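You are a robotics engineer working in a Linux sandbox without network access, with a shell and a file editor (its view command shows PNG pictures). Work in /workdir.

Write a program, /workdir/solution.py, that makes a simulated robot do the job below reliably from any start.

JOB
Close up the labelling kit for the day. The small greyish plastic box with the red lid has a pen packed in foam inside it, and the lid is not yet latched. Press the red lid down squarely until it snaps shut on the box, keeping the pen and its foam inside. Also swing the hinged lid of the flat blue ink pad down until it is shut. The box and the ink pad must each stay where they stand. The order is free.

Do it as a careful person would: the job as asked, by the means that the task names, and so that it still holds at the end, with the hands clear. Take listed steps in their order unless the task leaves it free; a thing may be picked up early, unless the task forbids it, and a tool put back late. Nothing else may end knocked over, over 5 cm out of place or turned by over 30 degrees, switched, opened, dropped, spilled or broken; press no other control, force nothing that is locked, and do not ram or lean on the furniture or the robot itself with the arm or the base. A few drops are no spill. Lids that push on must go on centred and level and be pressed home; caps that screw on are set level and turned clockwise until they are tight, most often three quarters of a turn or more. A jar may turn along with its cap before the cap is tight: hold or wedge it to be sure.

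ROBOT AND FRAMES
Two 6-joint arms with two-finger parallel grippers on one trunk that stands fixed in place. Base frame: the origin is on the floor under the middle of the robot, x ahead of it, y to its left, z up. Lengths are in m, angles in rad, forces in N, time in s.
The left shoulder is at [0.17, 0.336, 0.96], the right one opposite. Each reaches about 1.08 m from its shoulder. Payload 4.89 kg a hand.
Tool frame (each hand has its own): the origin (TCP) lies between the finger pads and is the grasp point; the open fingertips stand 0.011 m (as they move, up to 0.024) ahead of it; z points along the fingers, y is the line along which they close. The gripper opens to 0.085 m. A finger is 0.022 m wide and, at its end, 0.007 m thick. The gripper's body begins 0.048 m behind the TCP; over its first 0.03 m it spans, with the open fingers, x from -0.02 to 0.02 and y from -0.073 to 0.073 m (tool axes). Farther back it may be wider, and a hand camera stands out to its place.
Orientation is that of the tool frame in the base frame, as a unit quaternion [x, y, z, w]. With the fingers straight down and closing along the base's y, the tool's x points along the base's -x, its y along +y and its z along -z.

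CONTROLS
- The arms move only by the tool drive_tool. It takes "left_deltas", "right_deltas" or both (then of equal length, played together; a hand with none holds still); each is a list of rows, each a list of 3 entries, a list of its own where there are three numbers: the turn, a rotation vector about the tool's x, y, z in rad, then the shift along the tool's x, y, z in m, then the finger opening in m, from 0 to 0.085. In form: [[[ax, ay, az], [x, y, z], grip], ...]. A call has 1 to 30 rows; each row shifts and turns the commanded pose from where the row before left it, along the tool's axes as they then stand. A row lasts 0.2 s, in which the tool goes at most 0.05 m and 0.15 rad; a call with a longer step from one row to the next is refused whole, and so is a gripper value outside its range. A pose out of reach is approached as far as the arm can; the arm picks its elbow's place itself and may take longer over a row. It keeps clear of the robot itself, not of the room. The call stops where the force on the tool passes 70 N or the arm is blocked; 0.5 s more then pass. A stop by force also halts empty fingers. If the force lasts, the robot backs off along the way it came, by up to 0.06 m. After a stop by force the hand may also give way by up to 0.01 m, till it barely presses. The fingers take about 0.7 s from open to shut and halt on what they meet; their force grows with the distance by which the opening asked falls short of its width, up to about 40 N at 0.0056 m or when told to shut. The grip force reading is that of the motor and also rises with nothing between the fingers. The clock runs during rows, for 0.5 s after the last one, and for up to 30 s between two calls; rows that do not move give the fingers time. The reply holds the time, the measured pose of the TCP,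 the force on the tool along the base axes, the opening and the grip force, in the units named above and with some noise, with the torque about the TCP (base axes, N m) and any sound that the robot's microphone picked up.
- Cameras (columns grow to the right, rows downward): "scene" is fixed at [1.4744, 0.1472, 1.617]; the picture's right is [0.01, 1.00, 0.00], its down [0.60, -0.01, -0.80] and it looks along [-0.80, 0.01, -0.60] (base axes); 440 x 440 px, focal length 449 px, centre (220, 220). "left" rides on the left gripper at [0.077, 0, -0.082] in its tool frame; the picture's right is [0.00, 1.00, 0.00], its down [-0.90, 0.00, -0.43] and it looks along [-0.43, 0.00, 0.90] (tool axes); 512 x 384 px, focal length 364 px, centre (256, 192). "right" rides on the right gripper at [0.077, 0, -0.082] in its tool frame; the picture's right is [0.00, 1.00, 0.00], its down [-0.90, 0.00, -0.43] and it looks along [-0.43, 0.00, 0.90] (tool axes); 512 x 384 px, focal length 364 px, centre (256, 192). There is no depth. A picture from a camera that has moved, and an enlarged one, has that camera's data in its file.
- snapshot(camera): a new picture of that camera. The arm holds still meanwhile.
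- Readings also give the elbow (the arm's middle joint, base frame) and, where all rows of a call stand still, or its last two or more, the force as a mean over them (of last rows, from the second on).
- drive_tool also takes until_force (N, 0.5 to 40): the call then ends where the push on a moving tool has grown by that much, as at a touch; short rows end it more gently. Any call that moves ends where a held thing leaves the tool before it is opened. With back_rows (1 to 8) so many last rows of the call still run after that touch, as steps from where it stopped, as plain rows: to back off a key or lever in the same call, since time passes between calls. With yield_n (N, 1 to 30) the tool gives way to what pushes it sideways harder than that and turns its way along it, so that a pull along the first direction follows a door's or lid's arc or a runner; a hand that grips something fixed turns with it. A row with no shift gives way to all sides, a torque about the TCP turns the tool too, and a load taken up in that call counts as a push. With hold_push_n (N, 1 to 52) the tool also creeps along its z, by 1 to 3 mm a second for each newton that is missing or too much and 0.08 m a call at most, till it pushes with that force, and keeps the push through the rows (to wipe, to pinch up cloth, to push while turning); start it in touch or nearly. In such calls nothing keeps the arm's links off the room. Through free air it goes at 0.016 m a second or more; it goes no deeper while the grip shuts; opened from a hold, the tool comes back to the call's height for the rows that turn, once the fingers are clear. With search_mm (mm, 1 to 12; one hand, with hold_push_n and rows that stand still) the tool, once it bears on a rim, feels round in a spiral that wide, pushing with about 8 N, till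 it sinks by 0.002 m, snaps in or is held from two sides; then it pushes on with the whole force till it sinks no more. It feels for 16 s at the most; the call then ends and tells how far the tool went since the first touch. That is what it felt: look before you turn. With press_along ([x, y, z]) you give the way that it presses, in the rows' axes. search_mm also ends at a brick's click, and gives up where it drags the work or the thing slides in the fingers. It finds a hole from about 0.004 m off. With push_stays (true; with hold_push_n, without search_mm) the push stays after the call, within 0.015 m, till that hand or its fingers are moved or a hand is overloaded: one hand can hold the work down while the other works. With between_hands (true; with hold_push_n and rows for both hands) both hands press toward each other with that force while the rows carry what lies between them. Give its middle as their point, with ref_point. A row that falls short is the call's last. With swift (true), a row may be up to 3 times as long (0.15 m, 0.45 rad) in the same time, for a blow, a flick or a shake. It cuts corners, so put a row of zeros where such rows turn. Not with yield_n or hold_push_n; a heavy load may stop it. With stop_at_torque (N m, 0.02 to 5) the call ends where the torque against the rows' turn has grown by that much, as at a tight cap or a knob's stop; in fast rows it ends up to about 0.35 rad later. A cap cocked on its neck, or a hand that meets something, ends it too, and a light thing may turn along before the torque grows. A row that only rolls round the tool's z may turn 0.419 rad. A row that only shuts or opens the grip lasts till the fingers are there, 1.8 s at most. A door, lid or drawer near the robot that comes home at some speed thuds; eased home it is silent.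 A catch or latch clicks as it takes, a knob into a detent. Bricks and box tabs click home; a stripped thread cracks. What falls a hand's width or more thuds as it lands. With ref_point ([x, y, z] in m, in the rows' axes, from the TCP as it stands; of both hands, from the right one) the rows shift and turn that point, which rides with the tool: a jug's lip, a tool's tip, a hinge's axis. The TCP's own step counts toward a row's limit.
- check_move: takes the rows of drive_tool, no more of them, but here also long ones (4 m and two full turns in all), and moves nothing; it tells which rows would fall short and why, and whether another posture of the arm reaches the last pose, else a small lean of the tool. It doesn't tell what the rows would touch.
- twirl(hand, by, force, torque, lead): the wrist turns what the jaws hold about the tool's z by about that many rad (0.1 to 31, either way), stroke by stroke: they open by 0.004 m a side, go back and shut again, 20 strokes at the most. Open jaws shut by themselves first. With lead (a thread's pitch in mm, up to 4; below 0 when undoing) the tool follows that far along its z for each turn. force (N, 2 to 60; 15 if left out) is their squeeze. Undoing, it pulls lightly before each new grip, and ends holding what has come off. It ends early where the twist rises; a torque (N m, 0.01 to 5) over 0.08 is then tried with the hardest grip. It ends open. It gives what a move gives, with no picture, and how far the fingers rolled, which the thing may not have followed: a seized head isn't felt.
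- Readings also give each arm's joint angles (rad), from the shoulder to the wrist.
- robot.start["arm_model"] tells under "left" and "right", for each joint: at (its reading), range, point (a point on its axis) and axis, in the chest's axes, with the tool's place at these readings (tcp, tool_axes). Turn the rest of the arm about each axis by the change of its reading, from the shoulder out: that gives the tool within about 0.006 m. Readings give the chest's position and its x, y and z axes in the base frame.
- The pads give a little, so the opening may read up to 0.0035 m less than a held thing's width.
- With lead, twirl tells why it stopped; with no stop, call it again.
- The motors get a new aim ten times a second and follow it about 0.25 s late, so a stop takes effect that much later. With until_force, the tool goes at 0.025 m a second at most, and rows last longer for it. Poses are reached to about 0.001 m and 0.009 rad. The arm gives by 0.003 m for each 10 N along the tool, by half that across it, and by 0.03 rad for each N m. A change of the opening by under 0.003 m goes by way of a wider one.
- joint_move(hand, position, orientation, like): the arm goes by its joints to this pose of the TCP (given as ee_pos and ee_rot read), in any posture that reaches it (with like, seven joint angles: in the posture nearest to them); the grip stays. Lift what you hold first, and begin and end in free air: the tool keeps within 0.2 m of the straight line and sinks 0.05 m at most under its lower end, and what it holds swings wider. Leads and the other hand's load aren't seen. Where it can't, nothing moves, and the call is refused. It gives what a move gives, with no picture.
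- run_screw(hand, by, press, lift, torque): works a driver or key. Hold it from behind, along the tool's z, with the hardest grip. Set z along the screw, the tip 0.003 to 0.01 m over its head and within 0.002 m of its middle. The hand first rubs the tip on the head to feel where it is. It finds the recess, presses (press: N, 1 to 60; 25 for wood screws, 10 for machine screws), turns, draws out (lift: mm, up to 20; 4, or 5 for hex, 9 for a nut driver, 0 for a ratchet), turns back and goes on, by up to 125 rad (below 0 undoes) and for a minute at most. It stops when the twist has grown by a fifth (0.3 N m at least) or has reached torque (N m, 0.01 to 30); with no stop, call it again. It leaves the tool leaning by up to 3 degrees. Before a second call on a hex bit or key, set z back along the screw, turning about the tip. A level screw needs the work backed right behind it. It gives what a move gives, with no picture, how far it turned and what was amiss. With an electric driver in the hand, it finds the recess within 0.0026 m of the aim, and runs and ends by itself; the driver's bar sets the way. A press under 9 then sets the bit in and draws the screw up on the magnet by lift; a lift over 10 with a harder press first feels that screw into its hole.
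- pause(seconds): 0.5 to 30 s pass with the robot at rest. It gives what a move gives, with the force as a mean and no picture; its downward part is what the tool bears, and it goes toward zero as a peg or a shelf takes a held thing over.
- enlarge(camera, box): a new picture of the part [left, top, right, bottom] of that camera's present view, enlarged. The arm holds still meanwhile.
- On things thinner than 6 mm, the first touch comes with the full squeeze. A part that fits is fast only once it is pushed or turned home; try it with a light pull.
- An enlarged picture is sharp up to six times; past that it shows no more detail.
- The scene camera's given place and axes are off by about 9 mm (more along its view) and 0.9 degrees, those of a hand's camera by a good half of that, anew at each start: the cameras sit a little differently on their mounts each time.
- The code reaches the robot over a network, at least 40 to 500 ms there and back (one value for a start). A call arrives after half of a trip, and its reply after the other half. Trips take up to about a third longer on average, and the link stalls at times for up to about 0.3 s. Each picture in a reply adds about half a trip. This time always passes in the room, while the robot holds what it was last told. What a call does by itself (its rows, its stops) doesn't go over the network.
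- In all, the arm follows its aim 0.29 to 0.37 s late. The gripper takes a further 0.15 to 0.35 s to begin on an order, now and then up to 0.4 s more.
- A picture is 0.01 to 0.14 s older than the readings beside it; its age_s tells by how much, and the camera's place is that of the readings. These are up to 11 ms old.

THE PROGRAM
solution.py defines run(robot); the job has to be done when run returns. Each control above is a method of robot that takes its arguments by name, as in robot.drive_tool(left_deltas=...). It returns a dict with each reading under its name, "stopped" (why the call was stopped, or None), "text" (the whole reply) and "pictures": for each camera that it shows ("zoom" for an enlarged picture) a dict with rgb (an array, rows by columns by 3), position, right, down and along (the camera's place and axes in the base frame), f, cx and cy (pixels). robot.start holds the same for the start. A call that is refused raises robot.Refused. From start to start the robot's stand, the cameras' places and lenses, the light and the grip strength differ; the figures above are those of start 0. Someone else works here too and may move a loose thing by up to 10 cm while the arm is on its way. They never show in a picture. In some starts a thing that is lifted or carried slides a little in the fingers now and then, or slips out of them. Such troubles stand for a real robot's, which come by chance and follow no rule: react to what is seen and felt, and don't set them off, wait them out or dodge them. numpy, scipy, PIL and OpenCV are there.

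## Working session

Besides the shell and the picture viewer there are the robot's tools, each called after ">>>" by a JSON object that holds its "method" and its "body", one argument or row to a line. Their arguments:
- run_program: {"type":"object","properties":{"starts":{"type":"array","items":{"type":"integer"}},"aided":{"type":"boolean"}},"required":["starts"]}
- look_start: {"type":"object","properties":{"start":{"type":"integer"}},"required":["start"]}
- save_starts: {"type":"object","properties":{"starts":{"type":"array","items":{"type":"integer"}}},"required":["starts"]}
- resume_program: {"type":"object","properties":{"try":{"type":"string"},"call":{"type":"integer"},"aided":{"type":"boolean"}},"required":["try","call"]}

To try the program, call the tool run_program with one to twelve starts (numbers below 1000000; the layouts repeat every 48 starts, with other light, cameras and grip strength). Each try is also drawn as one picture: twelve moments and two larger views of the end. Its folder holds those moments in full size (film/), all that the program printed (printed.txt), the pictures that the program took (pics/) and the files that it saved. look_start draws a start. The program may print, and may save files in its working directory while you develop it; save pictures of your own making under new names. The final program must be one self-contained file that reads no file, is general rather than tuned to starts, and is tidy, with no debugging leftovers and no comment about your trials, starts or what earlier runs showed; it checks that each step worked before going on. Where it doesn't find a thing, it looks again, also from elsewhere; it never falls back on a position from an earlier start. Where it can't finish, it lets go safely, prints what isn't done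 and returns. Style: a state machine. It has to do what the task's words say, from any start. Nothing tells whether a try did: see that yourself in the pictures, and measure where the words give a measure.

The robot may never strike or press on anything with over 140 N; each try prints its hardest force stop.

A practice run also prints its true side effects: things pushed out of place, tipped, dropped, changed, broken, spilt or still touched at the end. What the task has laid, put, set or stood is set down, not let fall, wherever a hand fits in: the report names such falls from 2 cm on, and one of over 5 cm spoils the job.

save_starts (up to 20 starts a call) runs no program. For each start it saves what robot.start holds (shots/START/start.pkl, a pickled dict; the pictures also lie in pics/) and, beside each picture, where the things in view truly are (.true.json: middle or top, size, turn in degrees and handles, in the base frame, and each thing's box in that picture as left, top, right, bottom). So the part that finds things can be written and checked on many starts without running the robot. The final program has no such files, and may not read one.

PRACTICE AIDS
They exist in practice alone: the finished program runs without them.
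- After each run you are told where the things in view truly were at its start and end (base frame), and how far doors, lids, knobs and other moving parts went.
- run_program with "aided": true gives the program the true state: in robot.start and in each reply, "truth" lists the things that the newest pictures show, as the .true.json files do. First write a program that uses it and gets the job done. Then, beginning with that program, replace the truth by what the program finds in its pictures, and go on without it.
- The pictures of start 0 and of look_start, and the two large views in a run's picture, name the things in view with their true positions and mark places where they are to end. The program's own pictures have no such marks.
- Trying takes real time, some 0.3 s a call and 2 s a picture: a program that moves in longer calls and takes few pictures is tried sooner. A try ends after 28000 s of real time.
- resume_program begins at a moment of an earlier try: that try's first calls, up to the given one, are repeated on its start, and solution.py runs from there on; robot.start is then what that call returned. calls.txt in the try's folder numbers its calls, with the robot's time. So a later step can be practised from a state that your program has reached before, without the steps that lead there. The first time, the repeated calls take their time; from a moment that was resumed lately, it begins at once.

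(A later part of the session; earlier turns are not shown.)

View /workdir/dev/s1.png

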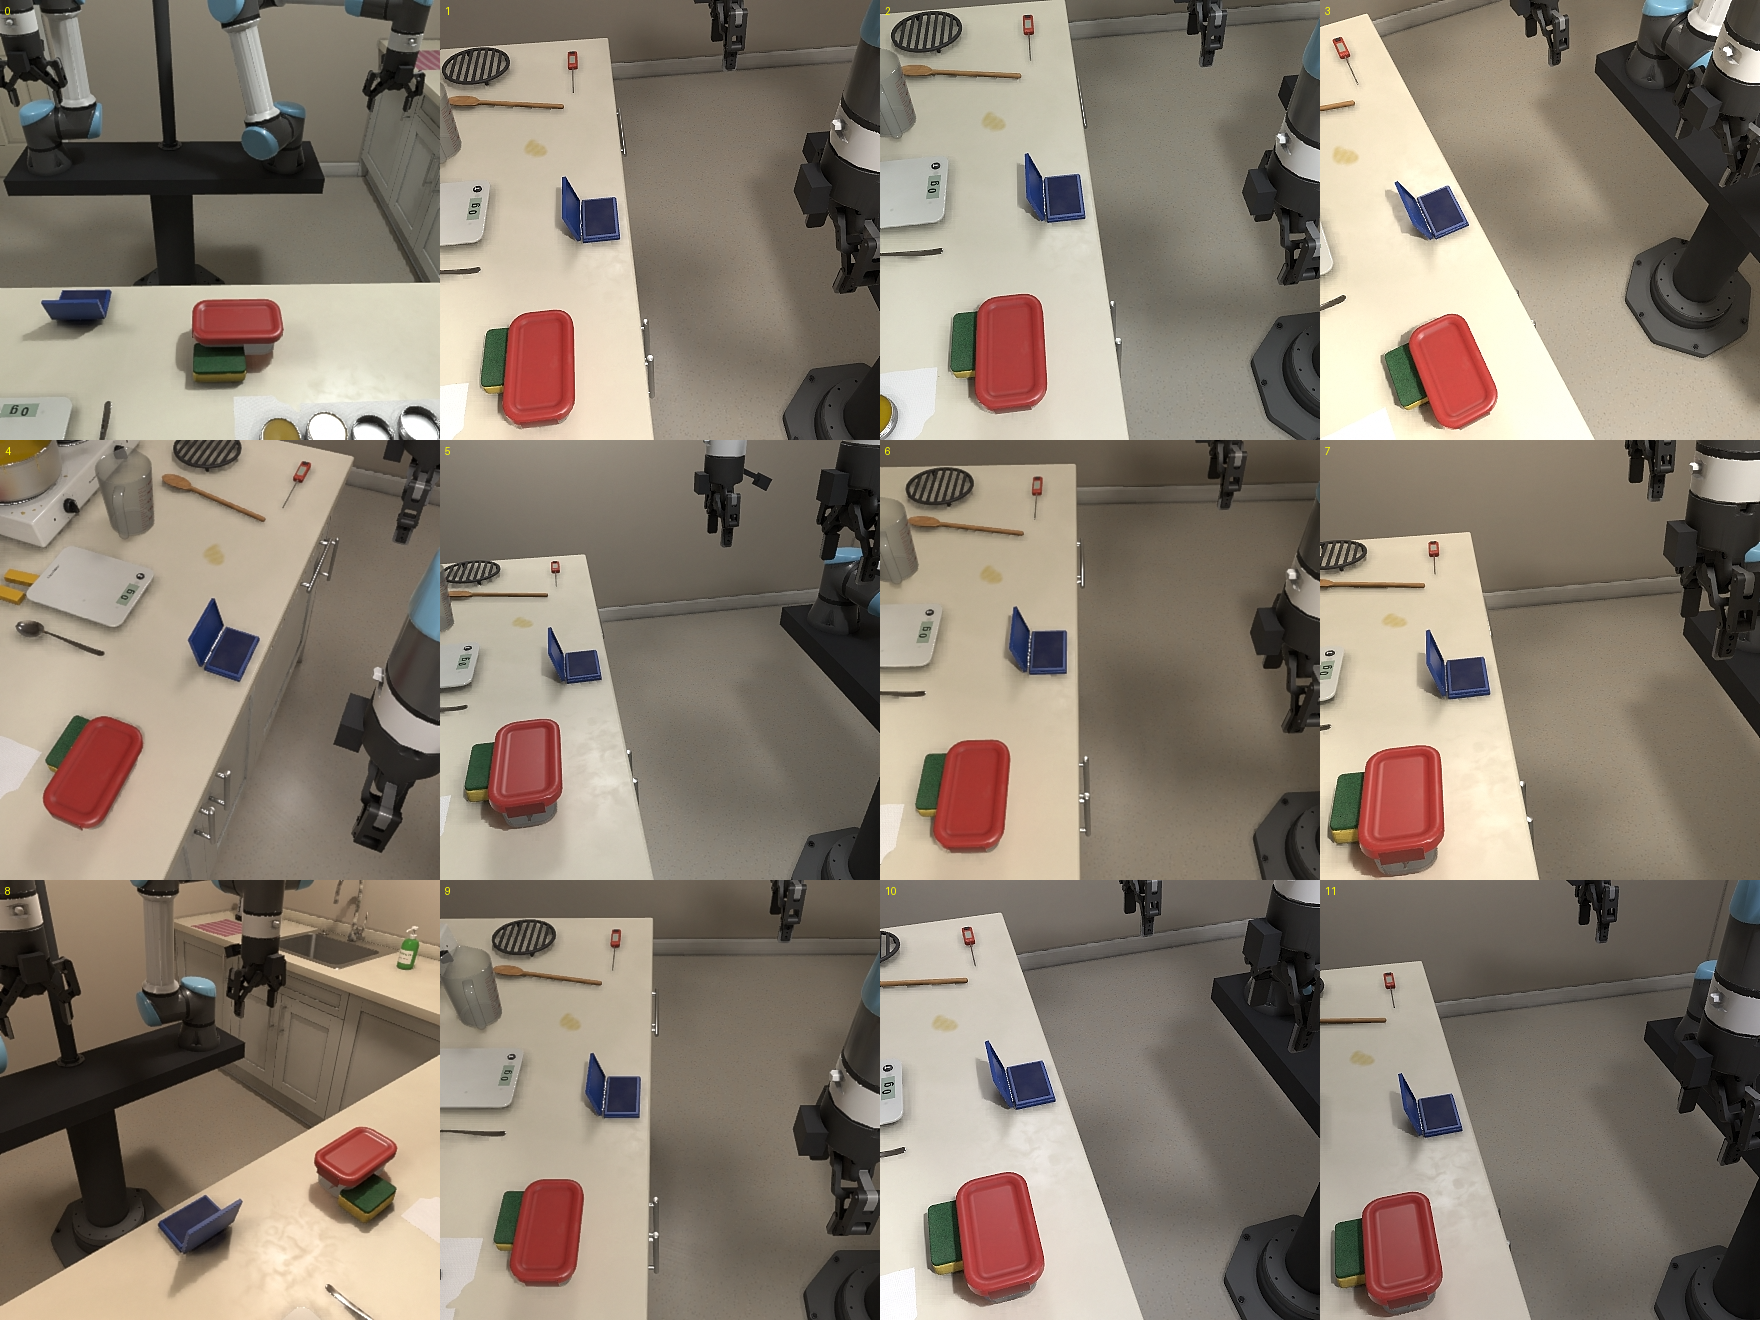

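View /workdir/dev/s2.png

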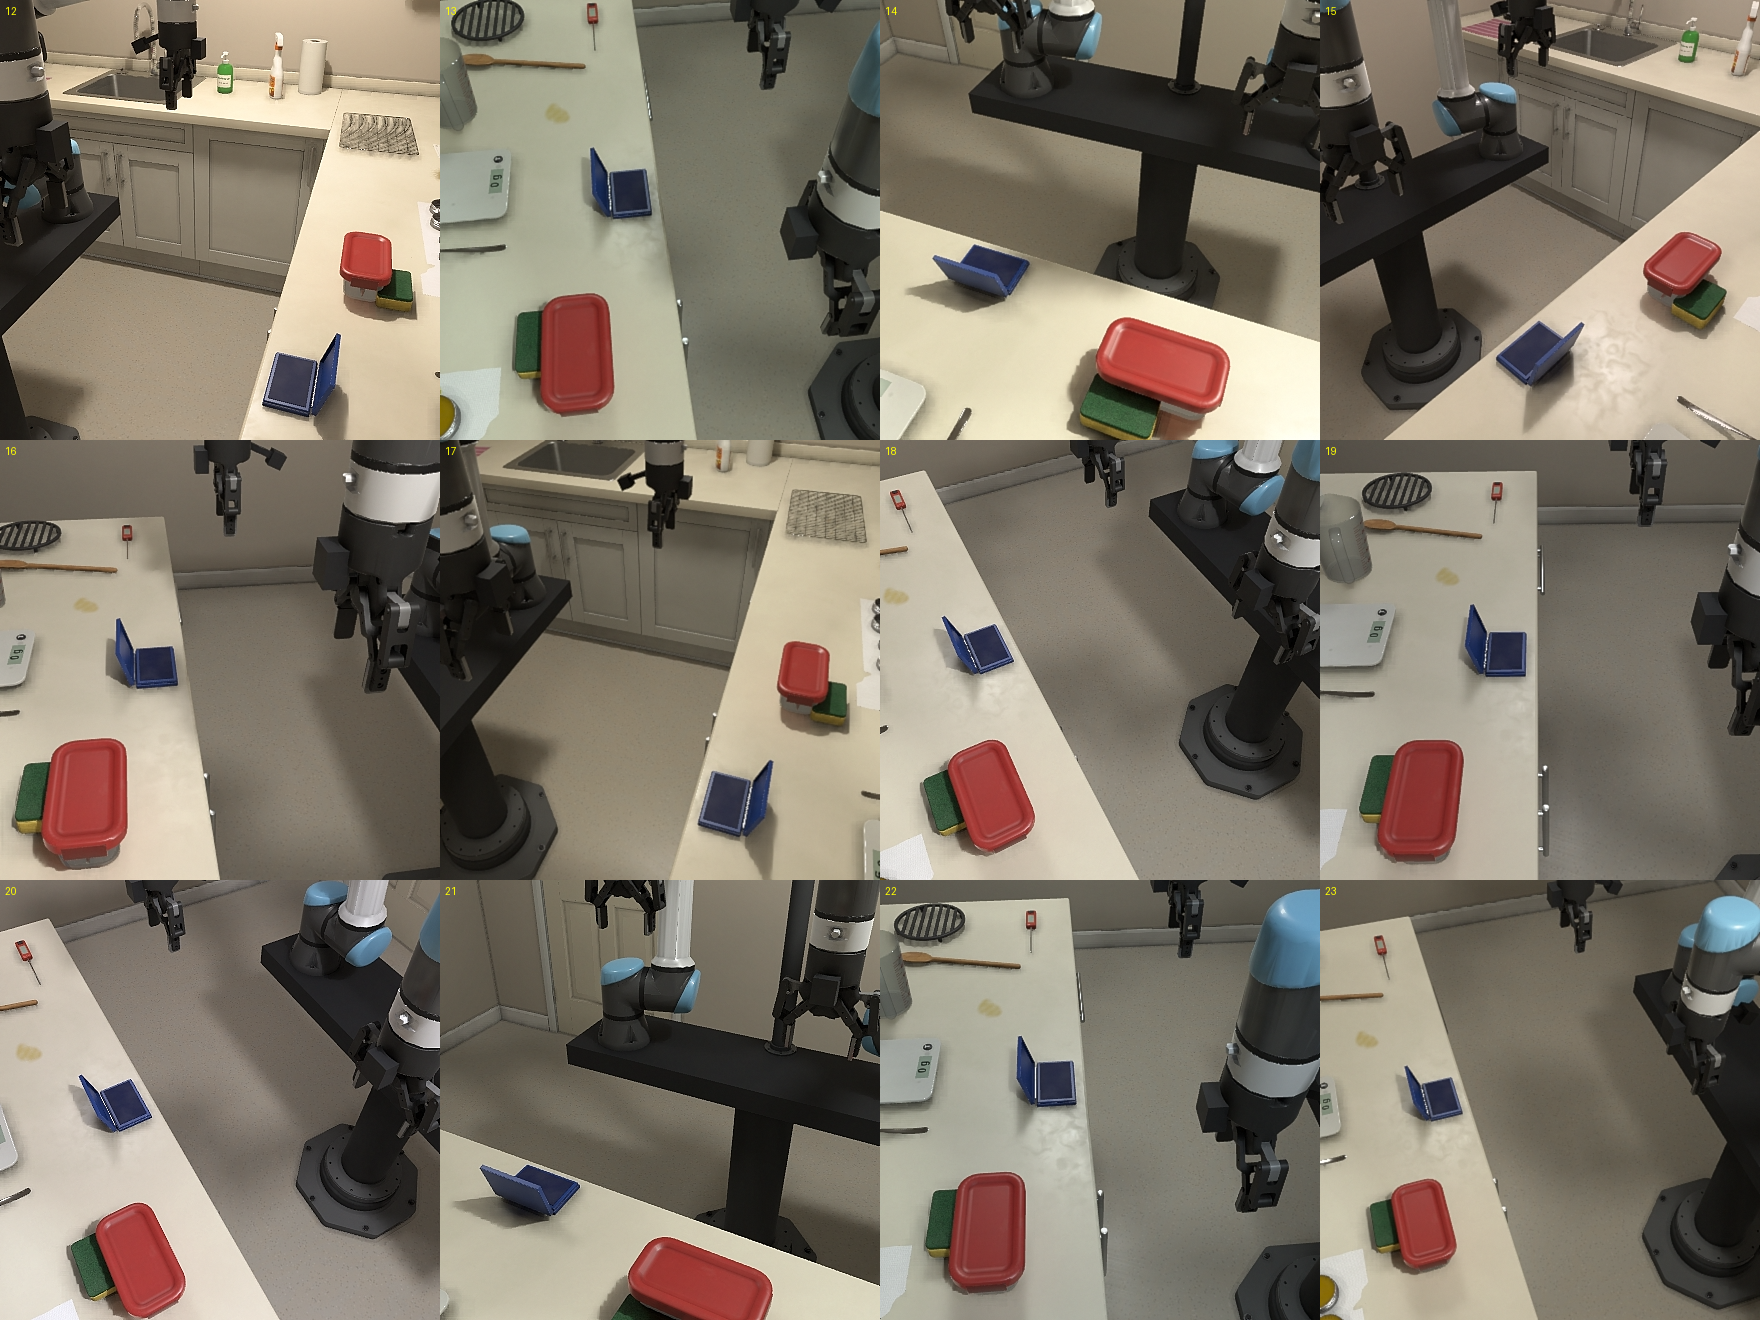

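View /workdir/dev/s3.png

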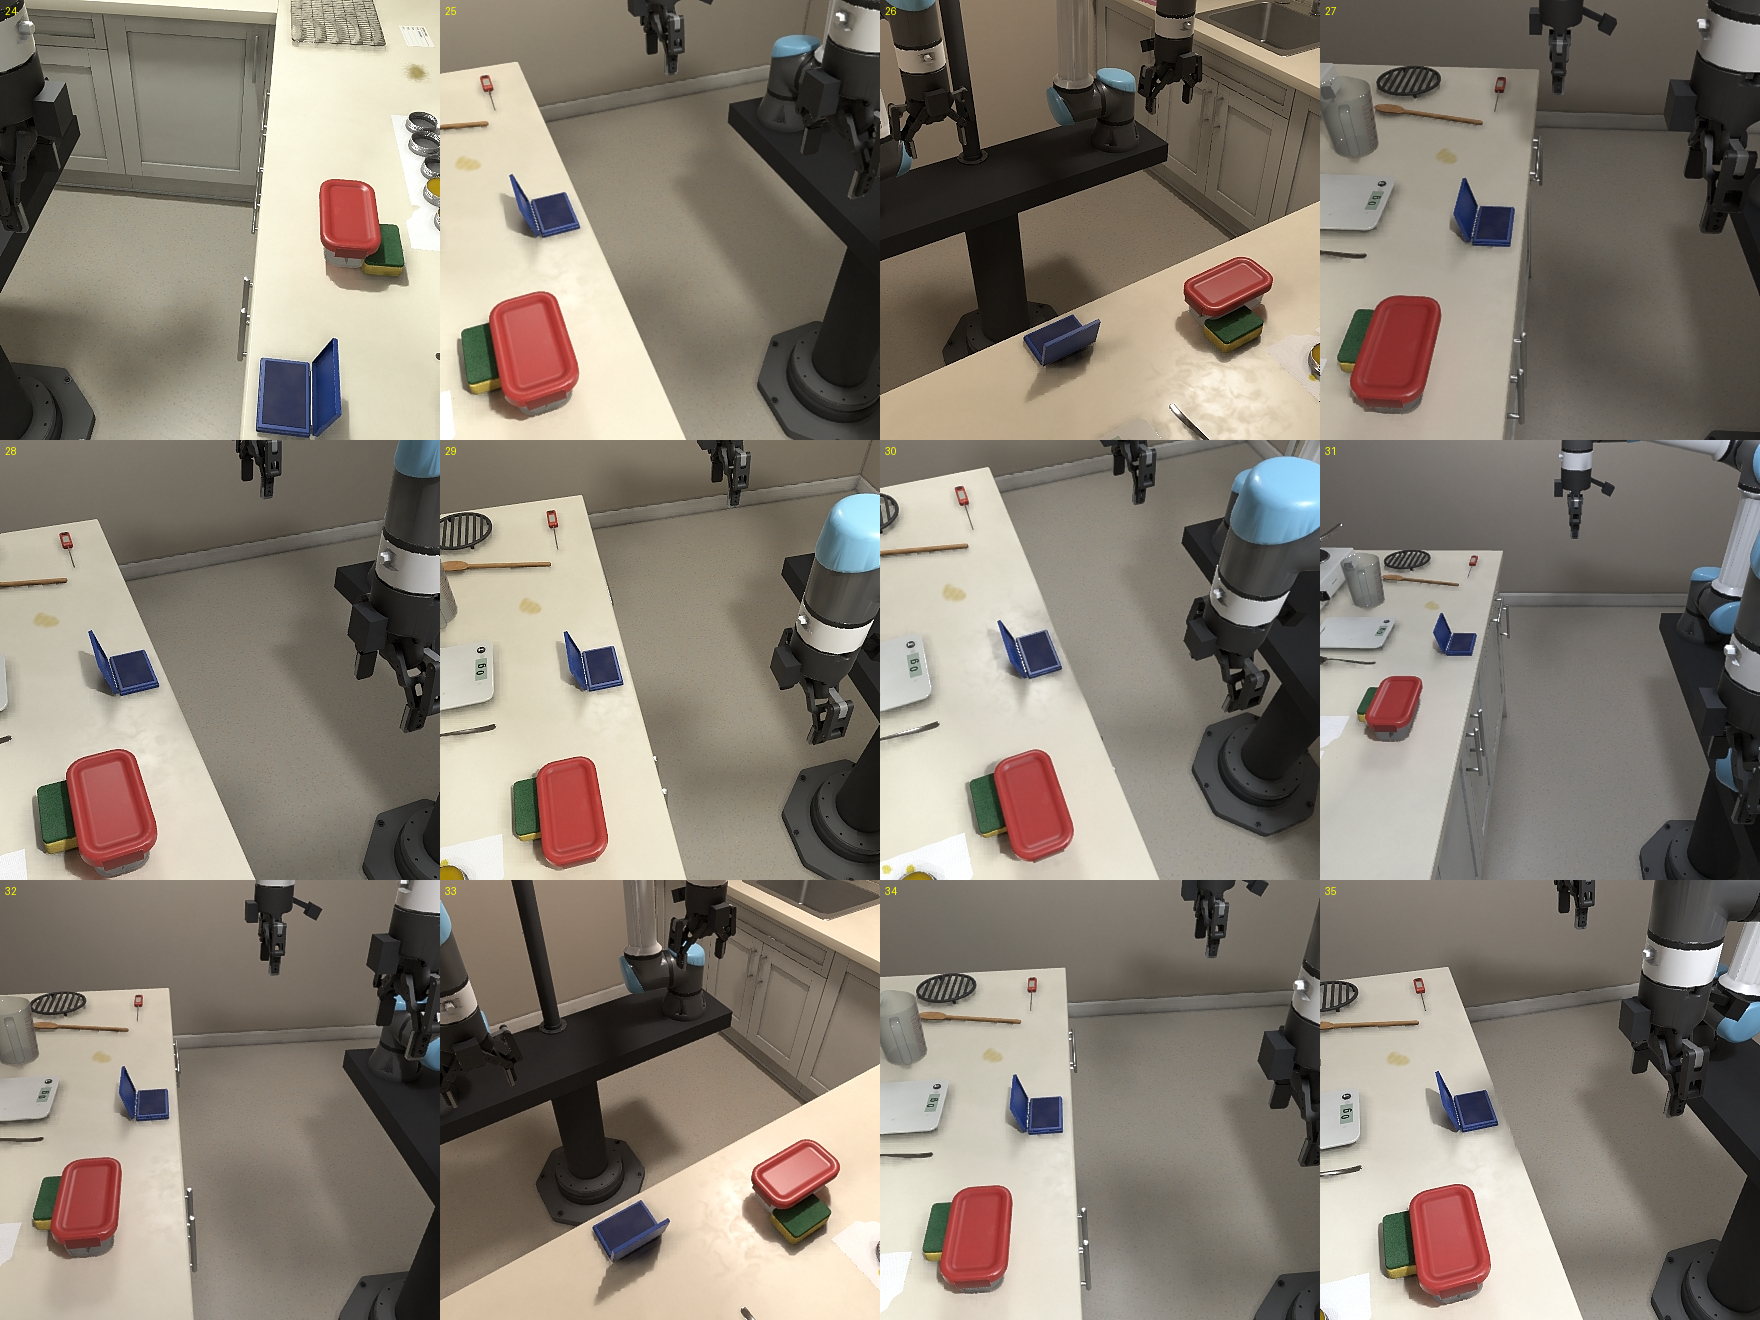

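```bash
cd /workdir && cat > dev/base.py <<'E'
import numpy as np, pickle
from scipy.spatial.transform import Rotation as Rot
DOWN = np.array([[-1.,0,0],[0,1,0],[0,0,-1]])
class R:
    def __init__(s, robot):
        s.r=robot; s.last=robot.start; s.n=0
        s.grip={'left':0.085,'right':0.085}
    def pose(s,h):
        return np.array(s.last[h+'_ee_pos']), Rot.from_quat(s.last[h+'_ee_rot']).as_matrix()
    def rows(s,h,way,grip=None,step=0.045,turn=0.13):
        p,Rm=s.pose(h); out=[]
        if grip is not None: s.grip[h]=grip
        for q,Q in way:
            q=np.array(q,float)
            rv=Rot.from_matrix(Rm.T@Q).as_rotvec()
            n=max(1,int(np.ceil(max(np.linalg.norm(q-p)/step,np.linalg.norm(rv)/turn))))
            d=(q-p)/n
            for i in range(n):
                out.append([(rv/n).tolist(),(Rm.T@d).tolist(),s.grip[h]])
                Rm=Rm@Rot.from_rotvec(rv/n).as_matrix()
            p=q
        return out
    def drive(s,h,rows,**k):
        s.last=s.r.drive_tool(**{h+'_deltas':rows},**k)
        s.show(h)
        return s.last
    def show(s,h):
        l=s.last
        extra=[x for x in l['text'].split('\n') if not x.startswith(('left_','right_','chest','time_s'))]
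        print(l['time_s'],h,l[h+'_ee_pos'],np.round(np.degrees(Rot.from_matrix(s.pose(h)[1]@DOWN.T).as_rotvec()),1),'F',l[h+'_wrist_force'],'T',l[h+'_wrist_torque'],'o',l[h+'_opening'],l['stopped'],extra,list(l.get('pictures',{})))
    def go(s,h,p,Q=DOWN,grip=None,step=0.045,**k):
        rows=s.rows(h,[(p,Q)],grip,step)
        for i in range(0,len(rows),30): s.drive(h,rows[i:i+30],**k)
    def snap(s,c):
        o=s.r.snapshot(camera=c); return o
def thing(start,name):
    for t in start['truth']['things'] if isinstance(start['truth'],dict) else start['truth']:
        if t['name']==name: return t
def ry(a): return Rot.from_euler('y',a,degrees=True).as_matrix()
def rz(a): return Rot.from_euler('z',a,degrees=True).as_matrix()
def rx(a): return Rot.from_euler('x',a,degrees=True).as_matrix()
def view(target,Q,dist):
    cam=np.array(target)-dist*(Q@np.array([-0.43,0,0.903]))
    return cam-Q@np.array([0.077,0,-0.082])
E
cat > dev/e1.py <<'E'
def run(robot):
    r=R(robot)
    print(robot.start['truth'])
    box=np.array(thing(robot.start,'food box')['centre']); piv=np.array(thing(robot.start,'ink pad lid')['pivot'])
    r.go('left',view(box+[0,0,0.03],DOWN,0.3))
    print(r.last['text']); print(r.last.keys())
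    o=r.snap('left'); print(o.keys(), o['text'])
    Q=ry(-40)@DOWN
    r.go('left',view(box,Q,0.25),Q)
    r.snap('left')
    robot.enlarge(camera='left',box=[128,96,384,288])
    r.go('right',view(piv+[0,0,0.02],DOWN,0.28))
    r.snap('right')
    robot.enlarge(camera='right',box=[128,96,384,288])
    robot.enlarge(camera='scene',box=[180,280,300,400])
    robot.enlarge(camera='scene',box=[30,260,130,360])
E
cat dev/base.py dev/e1.py > solution.py
```

```text
(no output)
```

>>> {"method": "run_program", "body": {
  "starts": [0],
  "aided": true
}}

```text
start 0: the program ran to its end; ended at 13 s after 10 calls; force stops 0; side effects: none; picture: runs/003_start0/film.png
truly, at the start (base frame, m): food box middle [0.92, 0.2, 0.931], turned -90.0 degrees; ink pad lid middle [0.876, -0.12, 0.943], turned to 105.1 degrees (shut 0.0, open 180.0)
truly, at the end (base frame, m): food box middle [0.92, 0.2, 0.931], turned -90.0 degrees; ink pad lid middle [0.876, -0.12, 0.943], turned to 105.1 degrees (shut 0.0, open 180.0); lid middle [0.919, 0.2, 0.959], turned -90.0 degrees; pen middle [0.92, 0.2, 0.911], turned -90.0 degrees; ink pad middle [0.824, -0.12, 0.907], turned -90.0 degrees; sponge middle [0.98, 0.165, 0.917]; kitchen scale tare button middle [1.069, -0.225, 0.919], slid to -0.0 (shut 0.0, open 0.002); salve tin middle [1.124, 0.259, 0.912], turned -3.0 degrees; salve tin middle [1.116, 0.336, 0.912], turned -70.0 degrees; kitchen scale middle [1.155, -0.17, 0.909], turned -90.0 degrees; tin middle [1.122, 0.409, 0.912], turned -90.0 degrees; spoon middle [1.14, -0.025, 0.909], turned 2.0 degrees; salve tin middle [1.199, 0.262, 0.912], turned 131.0 degrees; salve tin middle [1.193, 0.336, 0.912], turned 64.0 degrees; tin middle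 [1.108, 0.492, 0.912], turned -63.0 degrees; paper towel middle [1.188, 0.388, 0.9]
truly, parts that move: ink pad lid turns from 0 (shut) to 180 (open) degrees: 105.1 at the start, 105.1 to 105.1 on the way, 105.1 at the end; kitchen scale tare button slides from 0 (shut) to 2 (open) mm: -0 at the start, -0 to -0 on the way, -0 at the end
, 0.2, 0.931], 'size': [0.162, 0.09, 0.061], 'yaw': -90.0, 'tilt': 1, 'foot_top_z': [0.9, 0.962]}, {'name': 'ink pad lid', 'centre': [0.876, -0.12, 0.943], 'handles': [[0.882, -0.12, 0.978]], 'moves': 'turns', 'axis': [0.0, 1.0, 0.0], 'pivot': [0.86, -0.12, 0.908], 'now': 105.1, 'shut_open': [0.0, 180.0]}]
3.9 left [0.8414, 0.2254, 1.151] [ 0.  -0.2  0. ] F [0.5, 0.4, -0.5] T [-0.01, -0.02, -0.01] o 0.0852 None ['left hand out of reach, approached as far as the arm can: row 15 (row 15: joint 3 at its end (1 is at the shoulder); short by 0.037 m and 0.0 rad)', "left joints allow a turn about the tool's z of: [2.967, -2.967]"] []
time_s: 3.9
left_ee_pos: [0.8414, 0.2254, 1.151]
left_ee_rot: [0.0, 1.0, 0.0, 0.002]
left_wrist_force: [0.5, 0.4, -0.5]
left_wrist_torque: [-0.01, -0.02, -0.01]
left_opening: 0.0852
left_finger_force: 0.1
left_joint angles: [0.077, 1.004, 0.0, 0.019, 1.026, 1.571, 0.077]
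left_elbow: [0.418, 0.3856, 1.1885]
left hand out of reach, approached as far as the arm can: row 15 (row 15: joint 3 at its end (1 is at the shoulder); short by 0.037 m and 0.0 rad)
right_ee_pos: [0.5093, -0.2343, 1.226]
right_ee_rot: [0.0, 1.0, 0.0, 0.0]
right_wrist_force: [0.9, -0.8, -0.4]
right_wrist_torque: [0.01, 0.02, 0.0]
right_opening: 0.0858
right_finger_force: 0.0
right_joint angles: [0.112, -0.037, 0.0, 1.395, 1.356, 1.571, 0.113]
right_elbow: [0.0423, -0.4144, 1.3848]
left joints allow a turn about the tool's z of: [2.967, -2.967]
chest position: [0.0003, -0.0, 0.9602]
chest axes: [[1.0, -0.0002, -0.0001], [0.0002, 1.0, 0.0], [0.0001, 0.0, 1.0]]
dict_keys(['stopped', 'text', 'time_s', 'left_ee_pos', 'left_ee_rot', 'left_wrist_force', 'left_wrist_torque', 'left_opening', 'left_finger_force', 'left_joint angles', 'left_elbow', 'left hand out of reach, approached as far as the arm can', 'right_ee_pos', 'right_ee_rot', 'right_wrist_force', 'right_wrist_torque', 'right_opening', 'right_finger_force', 'right_joint angles', 'right_elbow', "left joints allow a turn about the tool's z of", 'chest position', 'chest axes', 'truth', 'pictures'])
dict_keys(['stopped', 'text', 'taken', 'truth', 'pictures']) taken
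6.8 left [0.802, 0.198, 1.0202] [ -0.4 -40.2   0. ] F [-0.6, -0.2, 0.4] T [-0.02, -0.01, 0.05] o 0.0852 None ["left joints allow a turn about the tool's z of: [3.142, -2.793]"] []
10.4 right [0.817, -0.1205, 1.0994] [-0.1  0.1  0. ] F [0.3, 0.0, 0.4] T [-0.05, 0.02, -0.01] o 0.0858 None ["right joints allow a turn about the tool's z of: [2.793, -3.142]"] []
```

```bash
cd /workdir && ls -R runs/003_start0; cat runs/003_start0/calls.txt; cat > dev/mont.py <<'E'
import sys
from PIL import Image,ImageDraw
out=sys.argv[1]; cols=int(sys.argv[2]); fs=sys.argv[3:]
ims=[Image.open(f).convert('RGB') for f in fs]
w=max(i.width for i in ims); h=max(i.height for i in ims)
W=Image.new('RGB',(w*cols,h*((len(ims)+cols-1)//cols)))
for k,(i,f) in enumerate(zip(ims,fs)):
    ImageDraw.Draw(i).text((3,3),f[-40:],fill=(255,255,0)); W.paste(i,(w*(k%cols),h*(k//cols)))
W.save(out)
E
python3 dev/mont.py dev/m.png 3 $(ls runs/003_start0/pics/*.png | grep -v 000_)
```

```text
runs/003_start0:
calls.txt
film
film.png
pics
printed.txt
solution.py

runs/003_start0/film:
00_0s.png
01_0s.png
02_7s.png
03_7s.png
04_7s.png
05_7s.png
06_13s.png
07_13s.png
08_13s.png
09_13s.png
10_13s.png
11_13s.png

runs/003_start0/pics:
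000_left.json
000_left.png
000_right.json
000_right.png
000_scene.json
000_scene.png
002_left.json
002_left.png
005_left.json
005_left.png
006_zoom.json
006_zoom.png
008_right.json
008_right.png
009_zoom.json
009_zoom.png
010_zoom.json
010_zoom.png
011_zoom.json
011_zoom.png
1 3.9 s drive_tool
2 4.2 s snapshot
3 6.8 s drive_tool
4 7.1 s snapshot
5 7.6 s enlarge
6 10.4 s drive_tool
7 10.8 s snapshot
8 11.3 s enlarge
9 11.8 s enlarge
10 12.3 s enlarge
```

View /workdir/dev/m.png

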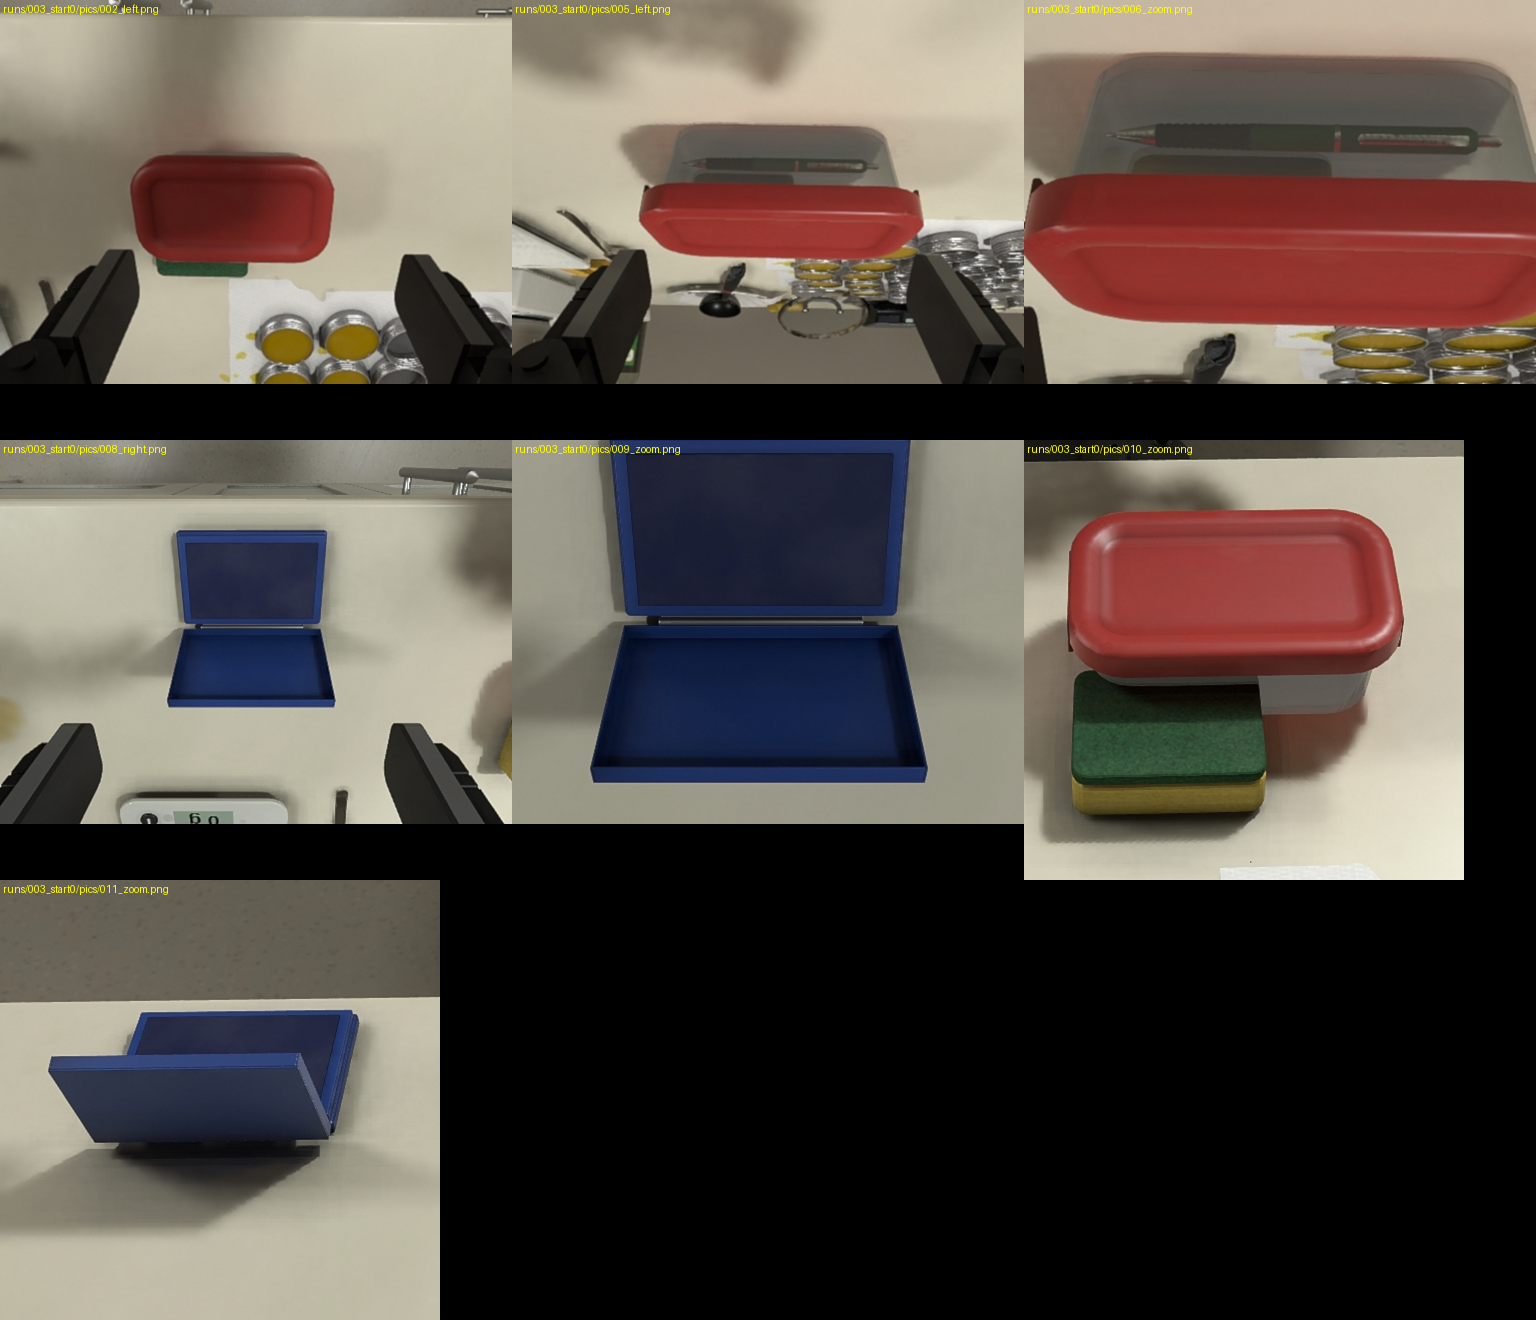

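View /workdir/runs/003_start0/film.png

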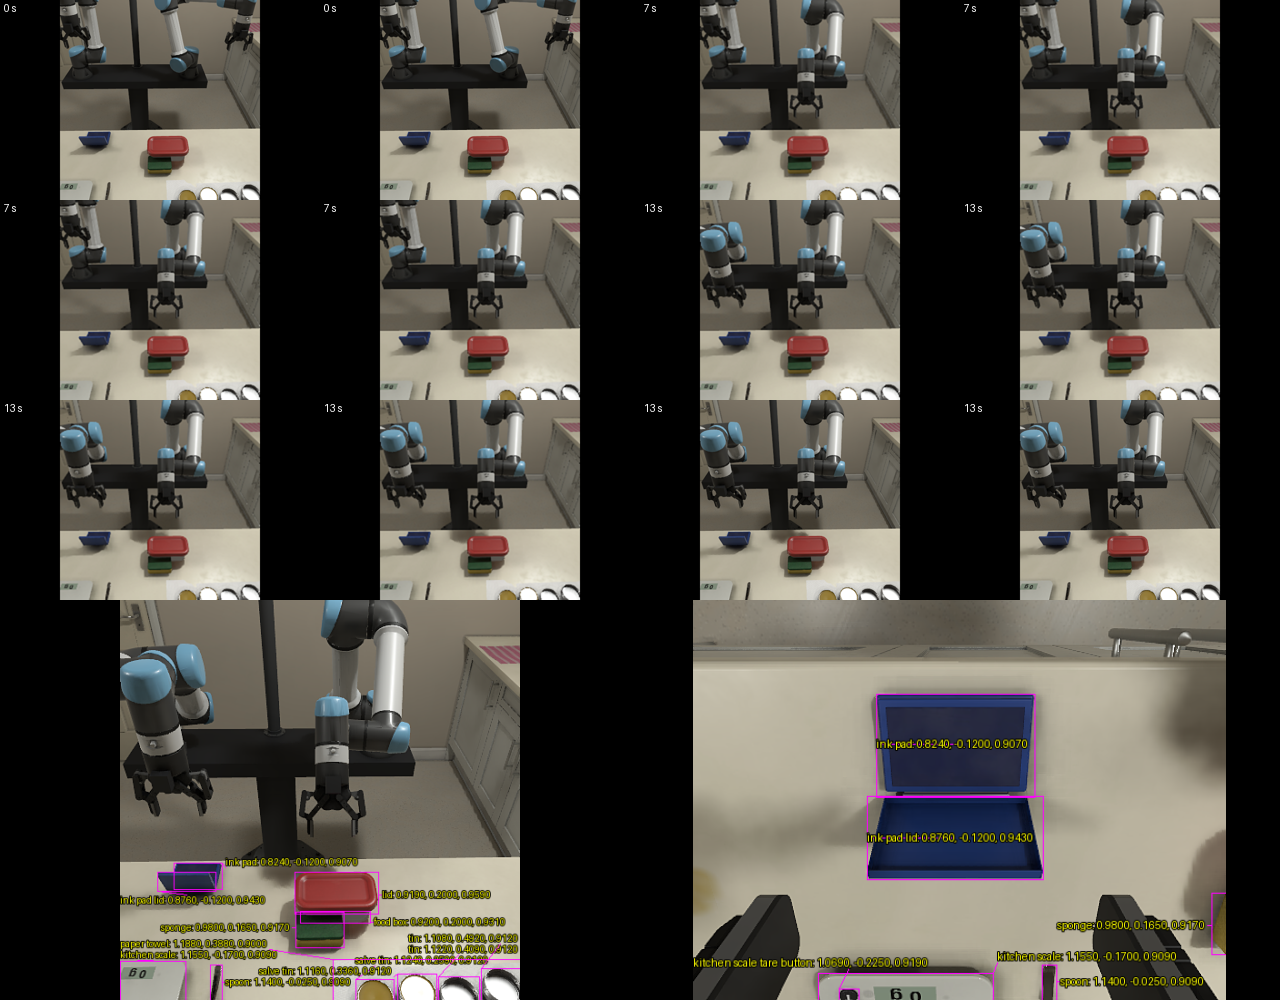

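```bash
cd /workdir && cat > dev/e2.py <<'E'
def run(robot):
    r=R(robot)
    box=np.array(thing(robot.start,'food box')['centre']); piv=np.array(thing(robot.start,'ink pad lid')['pivot'])
    def looks():
        Q=rz(-80)@ry(-50)@DOWN
        r.go('left',view(box+[0,0,0.1],Q,0.28),Q)
        r.go('left',view(box+[0,0,0.01],Q,0.28),Q)
        robot.enlarge(camera='left',box=[156,117,356,267])
        r.go('left',view(box+[0,0,0.1],Q,0.28),Q)
        Q=ry(-55)@DOWN
        r.go('left',view(box+[0,0,0.1],Q,0.26),Q)
        r.go('left',view(box+[0,0,0.01],Q,0.26),Q)
        robot.enlarge(camera='left',box=[96,72,416,312])
        r.go('left',view(box+[0,0,0.1],Q,0.26),Q)
    looks()
    Q=ry(-10)@DOWN
    top=np.array([box[0],box[1],0.968])
    tip=Q@np.array([0,0,0.024])
    r.go('left',top+[0,0,0.04]-tip,Q,grip=0.0)
    r.drive('left',[[[0,0,0],[0,0,0],0.0]]*5)
    r.snap('left')
    r.go('left',top+[0,0,-0.02]-tip,Q,step=0.003,until_force=3)
    r.drive('left',[[[0,0,0],[0,0,0],0.0]]*3)
    d=(Q.T@np.array([0,0,-0.001])).tolist()
    for i in range(25):
        o=r.drive('left',[[[0,0,0],d,0.0]]+[[[0,0,0],[0,0,0],0.0]]*3)
        if o['left_wrist_force'][2]>58 or o['stopped']: break
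    print(o['text'])
    r.snap('left')
    r.go('left',top+[0,0,0.06]-tip,Q)
    r.go('left',top+[-0.05,0,0.08]-tip,Q,grip=0.085)
    looks()
    print(r.snap('left')['truth'])
E
cat dev/base.py dev/e2.py > solution.py
```

```text
(no output)
```

>>> {"method": "run_program", "body": {
  "starts": [2],
  "aided": true
}}

```text
start 2: the program ran to its end; ended at 73 s after 50 calls; force stops 0; side effects: none; picture: runs/004_start2/film.png
truly, at the start (base frame, m): food box middle [0.87, 0.2, 0.931], turned -90.0 degrees; ink pad lid middle [0.826, -0.12, 0.943], turned to 105.1 degrees (shut 0.0, open 180.0); ink pad middle [0.774, -0.12, 0.907], turned -90.0 degrees; lid middle [0.869, 0.2, 0.959], turned -90.0 degrees; pen middle [0.87, 0.2, 0.911], turned -90.0 degrees
truly, at the end (base frame, m): food box middle [0.869, 0.2, 0.931], turned -90.0 degrees; ink pad lid middle [0.826, -0.12, 0.943], turned to 105.1 degrees (shut 0.0, open 180.0); lid middle [0.868, 0.2, 0.96], turned -90.0 degrees; pen middle [0.869, 0.2, 0.921], turned -90.0 degrees; sponge middle [0.929, 0.165, 0.917]; ink pad middle [0.774, -0.12, 0.907], turned -90.0 degrees; salve tin middle [1.074, 0.259, 0.912], turned -3.0 degrees; salve tin middle [1.066, 0.336, 0.912], turned -70.0 degrees; tin middle [1.072, 0.409, 0.912], turned -90.0 degrees
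truly, parts that move: ink pad lid turns from 0 (shut) to 180 (open) degrees: 105.1 at the start, 105.1 to 105.1 on the way, 105.1 at the end
46 None ["left joints allow a turn about the tool's z of: [3.142, -2.793]"] []
64.9 left [0.8419, 0.3562, 1.1087] [-34.4 -41.5 -74.5] F [0.6, -0.5, -0.1] T [0.01, -0.03, -0.02] o 0.0846 None ["left joints allow a turn about the tool's z of: [1.222, -4.887]"] []
66.3 left [0.8423, 0.3563, 1.0168] [-34.9 -41.5 -74.6] F [-0.4, -0.4, 0.3] T [0.0, 0.0, -0.01] o 0.0846 None ["left joints allow a turn about the tool's z of: [1.222, -4.887]"] []
67.7 left [0.8435, 0.356, 1.1071] [-34.6 -41.3 -74.5] F [-0.1, -0.6, 0.4] T [0.02, -0.03, 0.0] o 0.0846 None ["left joints allow a turn about the tool's z of: [1.222, -4.887]"] []
70.6 left [0.7229, 0.1994, 1.0907] [ -0.4 -55.   -0.1] F [-0.2, -0.3, 0.6] T [0.0, -0.02, 0.04] o 0.0846 None ["left joints allow a turn about the tool's z of: [3.142, -2.967]"] []
72.0 left [0.725, 0.1999, 1.0013] [  0.5 -55.1   0.1] F [0.2, 0.5, 0.1] T [0.01, -0.03, 0.03] o 0.0846 None ["left joints allow a turn about the tool's z of: [3.142, -2.967]"] []
73.2 left [0.7263, 0.2005, 1.0892] [  0.  -54.8   0.4] F [0.3, 0.5, -1.2] T [0.0, 0.02, 0.02] o 0.0846 None ["left joints allow a turn about the tool's z of: [3.142, -2.967]"] []
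[{'name': 'food box', 'centre': [0.869, 0.2, 0.931], 'size': [0.162, 0.09, 0.061], 'yaw': -90.0, 'tilt': 1, 'foot_top_z': [0.9, 0.962]}, {'name': 'ink pad lid', 'centre': [0.826, -0.12, 0.943], 'handles': [[0.832, -0.12, 0.978]], 'moves': 'turns', 'axis': [0.0, 1.0, 0.0], 'pivot': [0.81, -0.12, 0.908], 'now': 105.1, 'shut_open': [0.0, 180.0]}, {'name': 'lid', 'centre': [0.868, 0.2, 0.96], 'size': [0.17, 0.098, 0.017], 'yaw': -90.0, 'tilt': 1, 'foot_top_z': [0.951, 0.969]}, {'name': 'pen', 'centre': [0.869, 0.2, 0.921], 'size': [0.142, 0.012, 0.01], 'yaw': -90.0, 'tilt': 1, 'foot_top_z': [0.915, 0.928]}, {'name': 'sponge', 'centre': [0.929, 0.165, 0.917], 'corners': [[0.96, 0.121, 0.905], [0.959, 0.21, 0.906], [0.898, 0.209, 0.928], [0.899, 0.12, 0.929]], 'top_z': 0.934}, {'name': 'ink pad', 'centre': [0.774, -0.12, 0.907], 'size': [0.108, 0.076, 0.014], 'yaw': -90.0, 'tilt': 0, 'foot_top_z': [0.9, 0.914]}, {'name': 'salve tin', 'centre': [1.074, 0.259, 0.912], 'size': [0.066, 0.066, 0.022], 'yaw': -3.0, 'tilt': 0, 'foot_top_z': [0.901, 0.923]}, {'name': 'salve tin', 'centre': [1.066, 0.336, 0.912], 'size': [0.066, 0.066, 0.022], 'yaw': -70.0, 'tilt': 0, 'foot_top_z': [0.901, 0.923]}, {'name': 'tin', 'centre': [1.072, 0.409, 0.912], 'size': [0.066, 0.066, 0.022], 'yaw': -90.0, 'tilt': 0, 'foot_top_z': [0.901, 0.923]}]
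```

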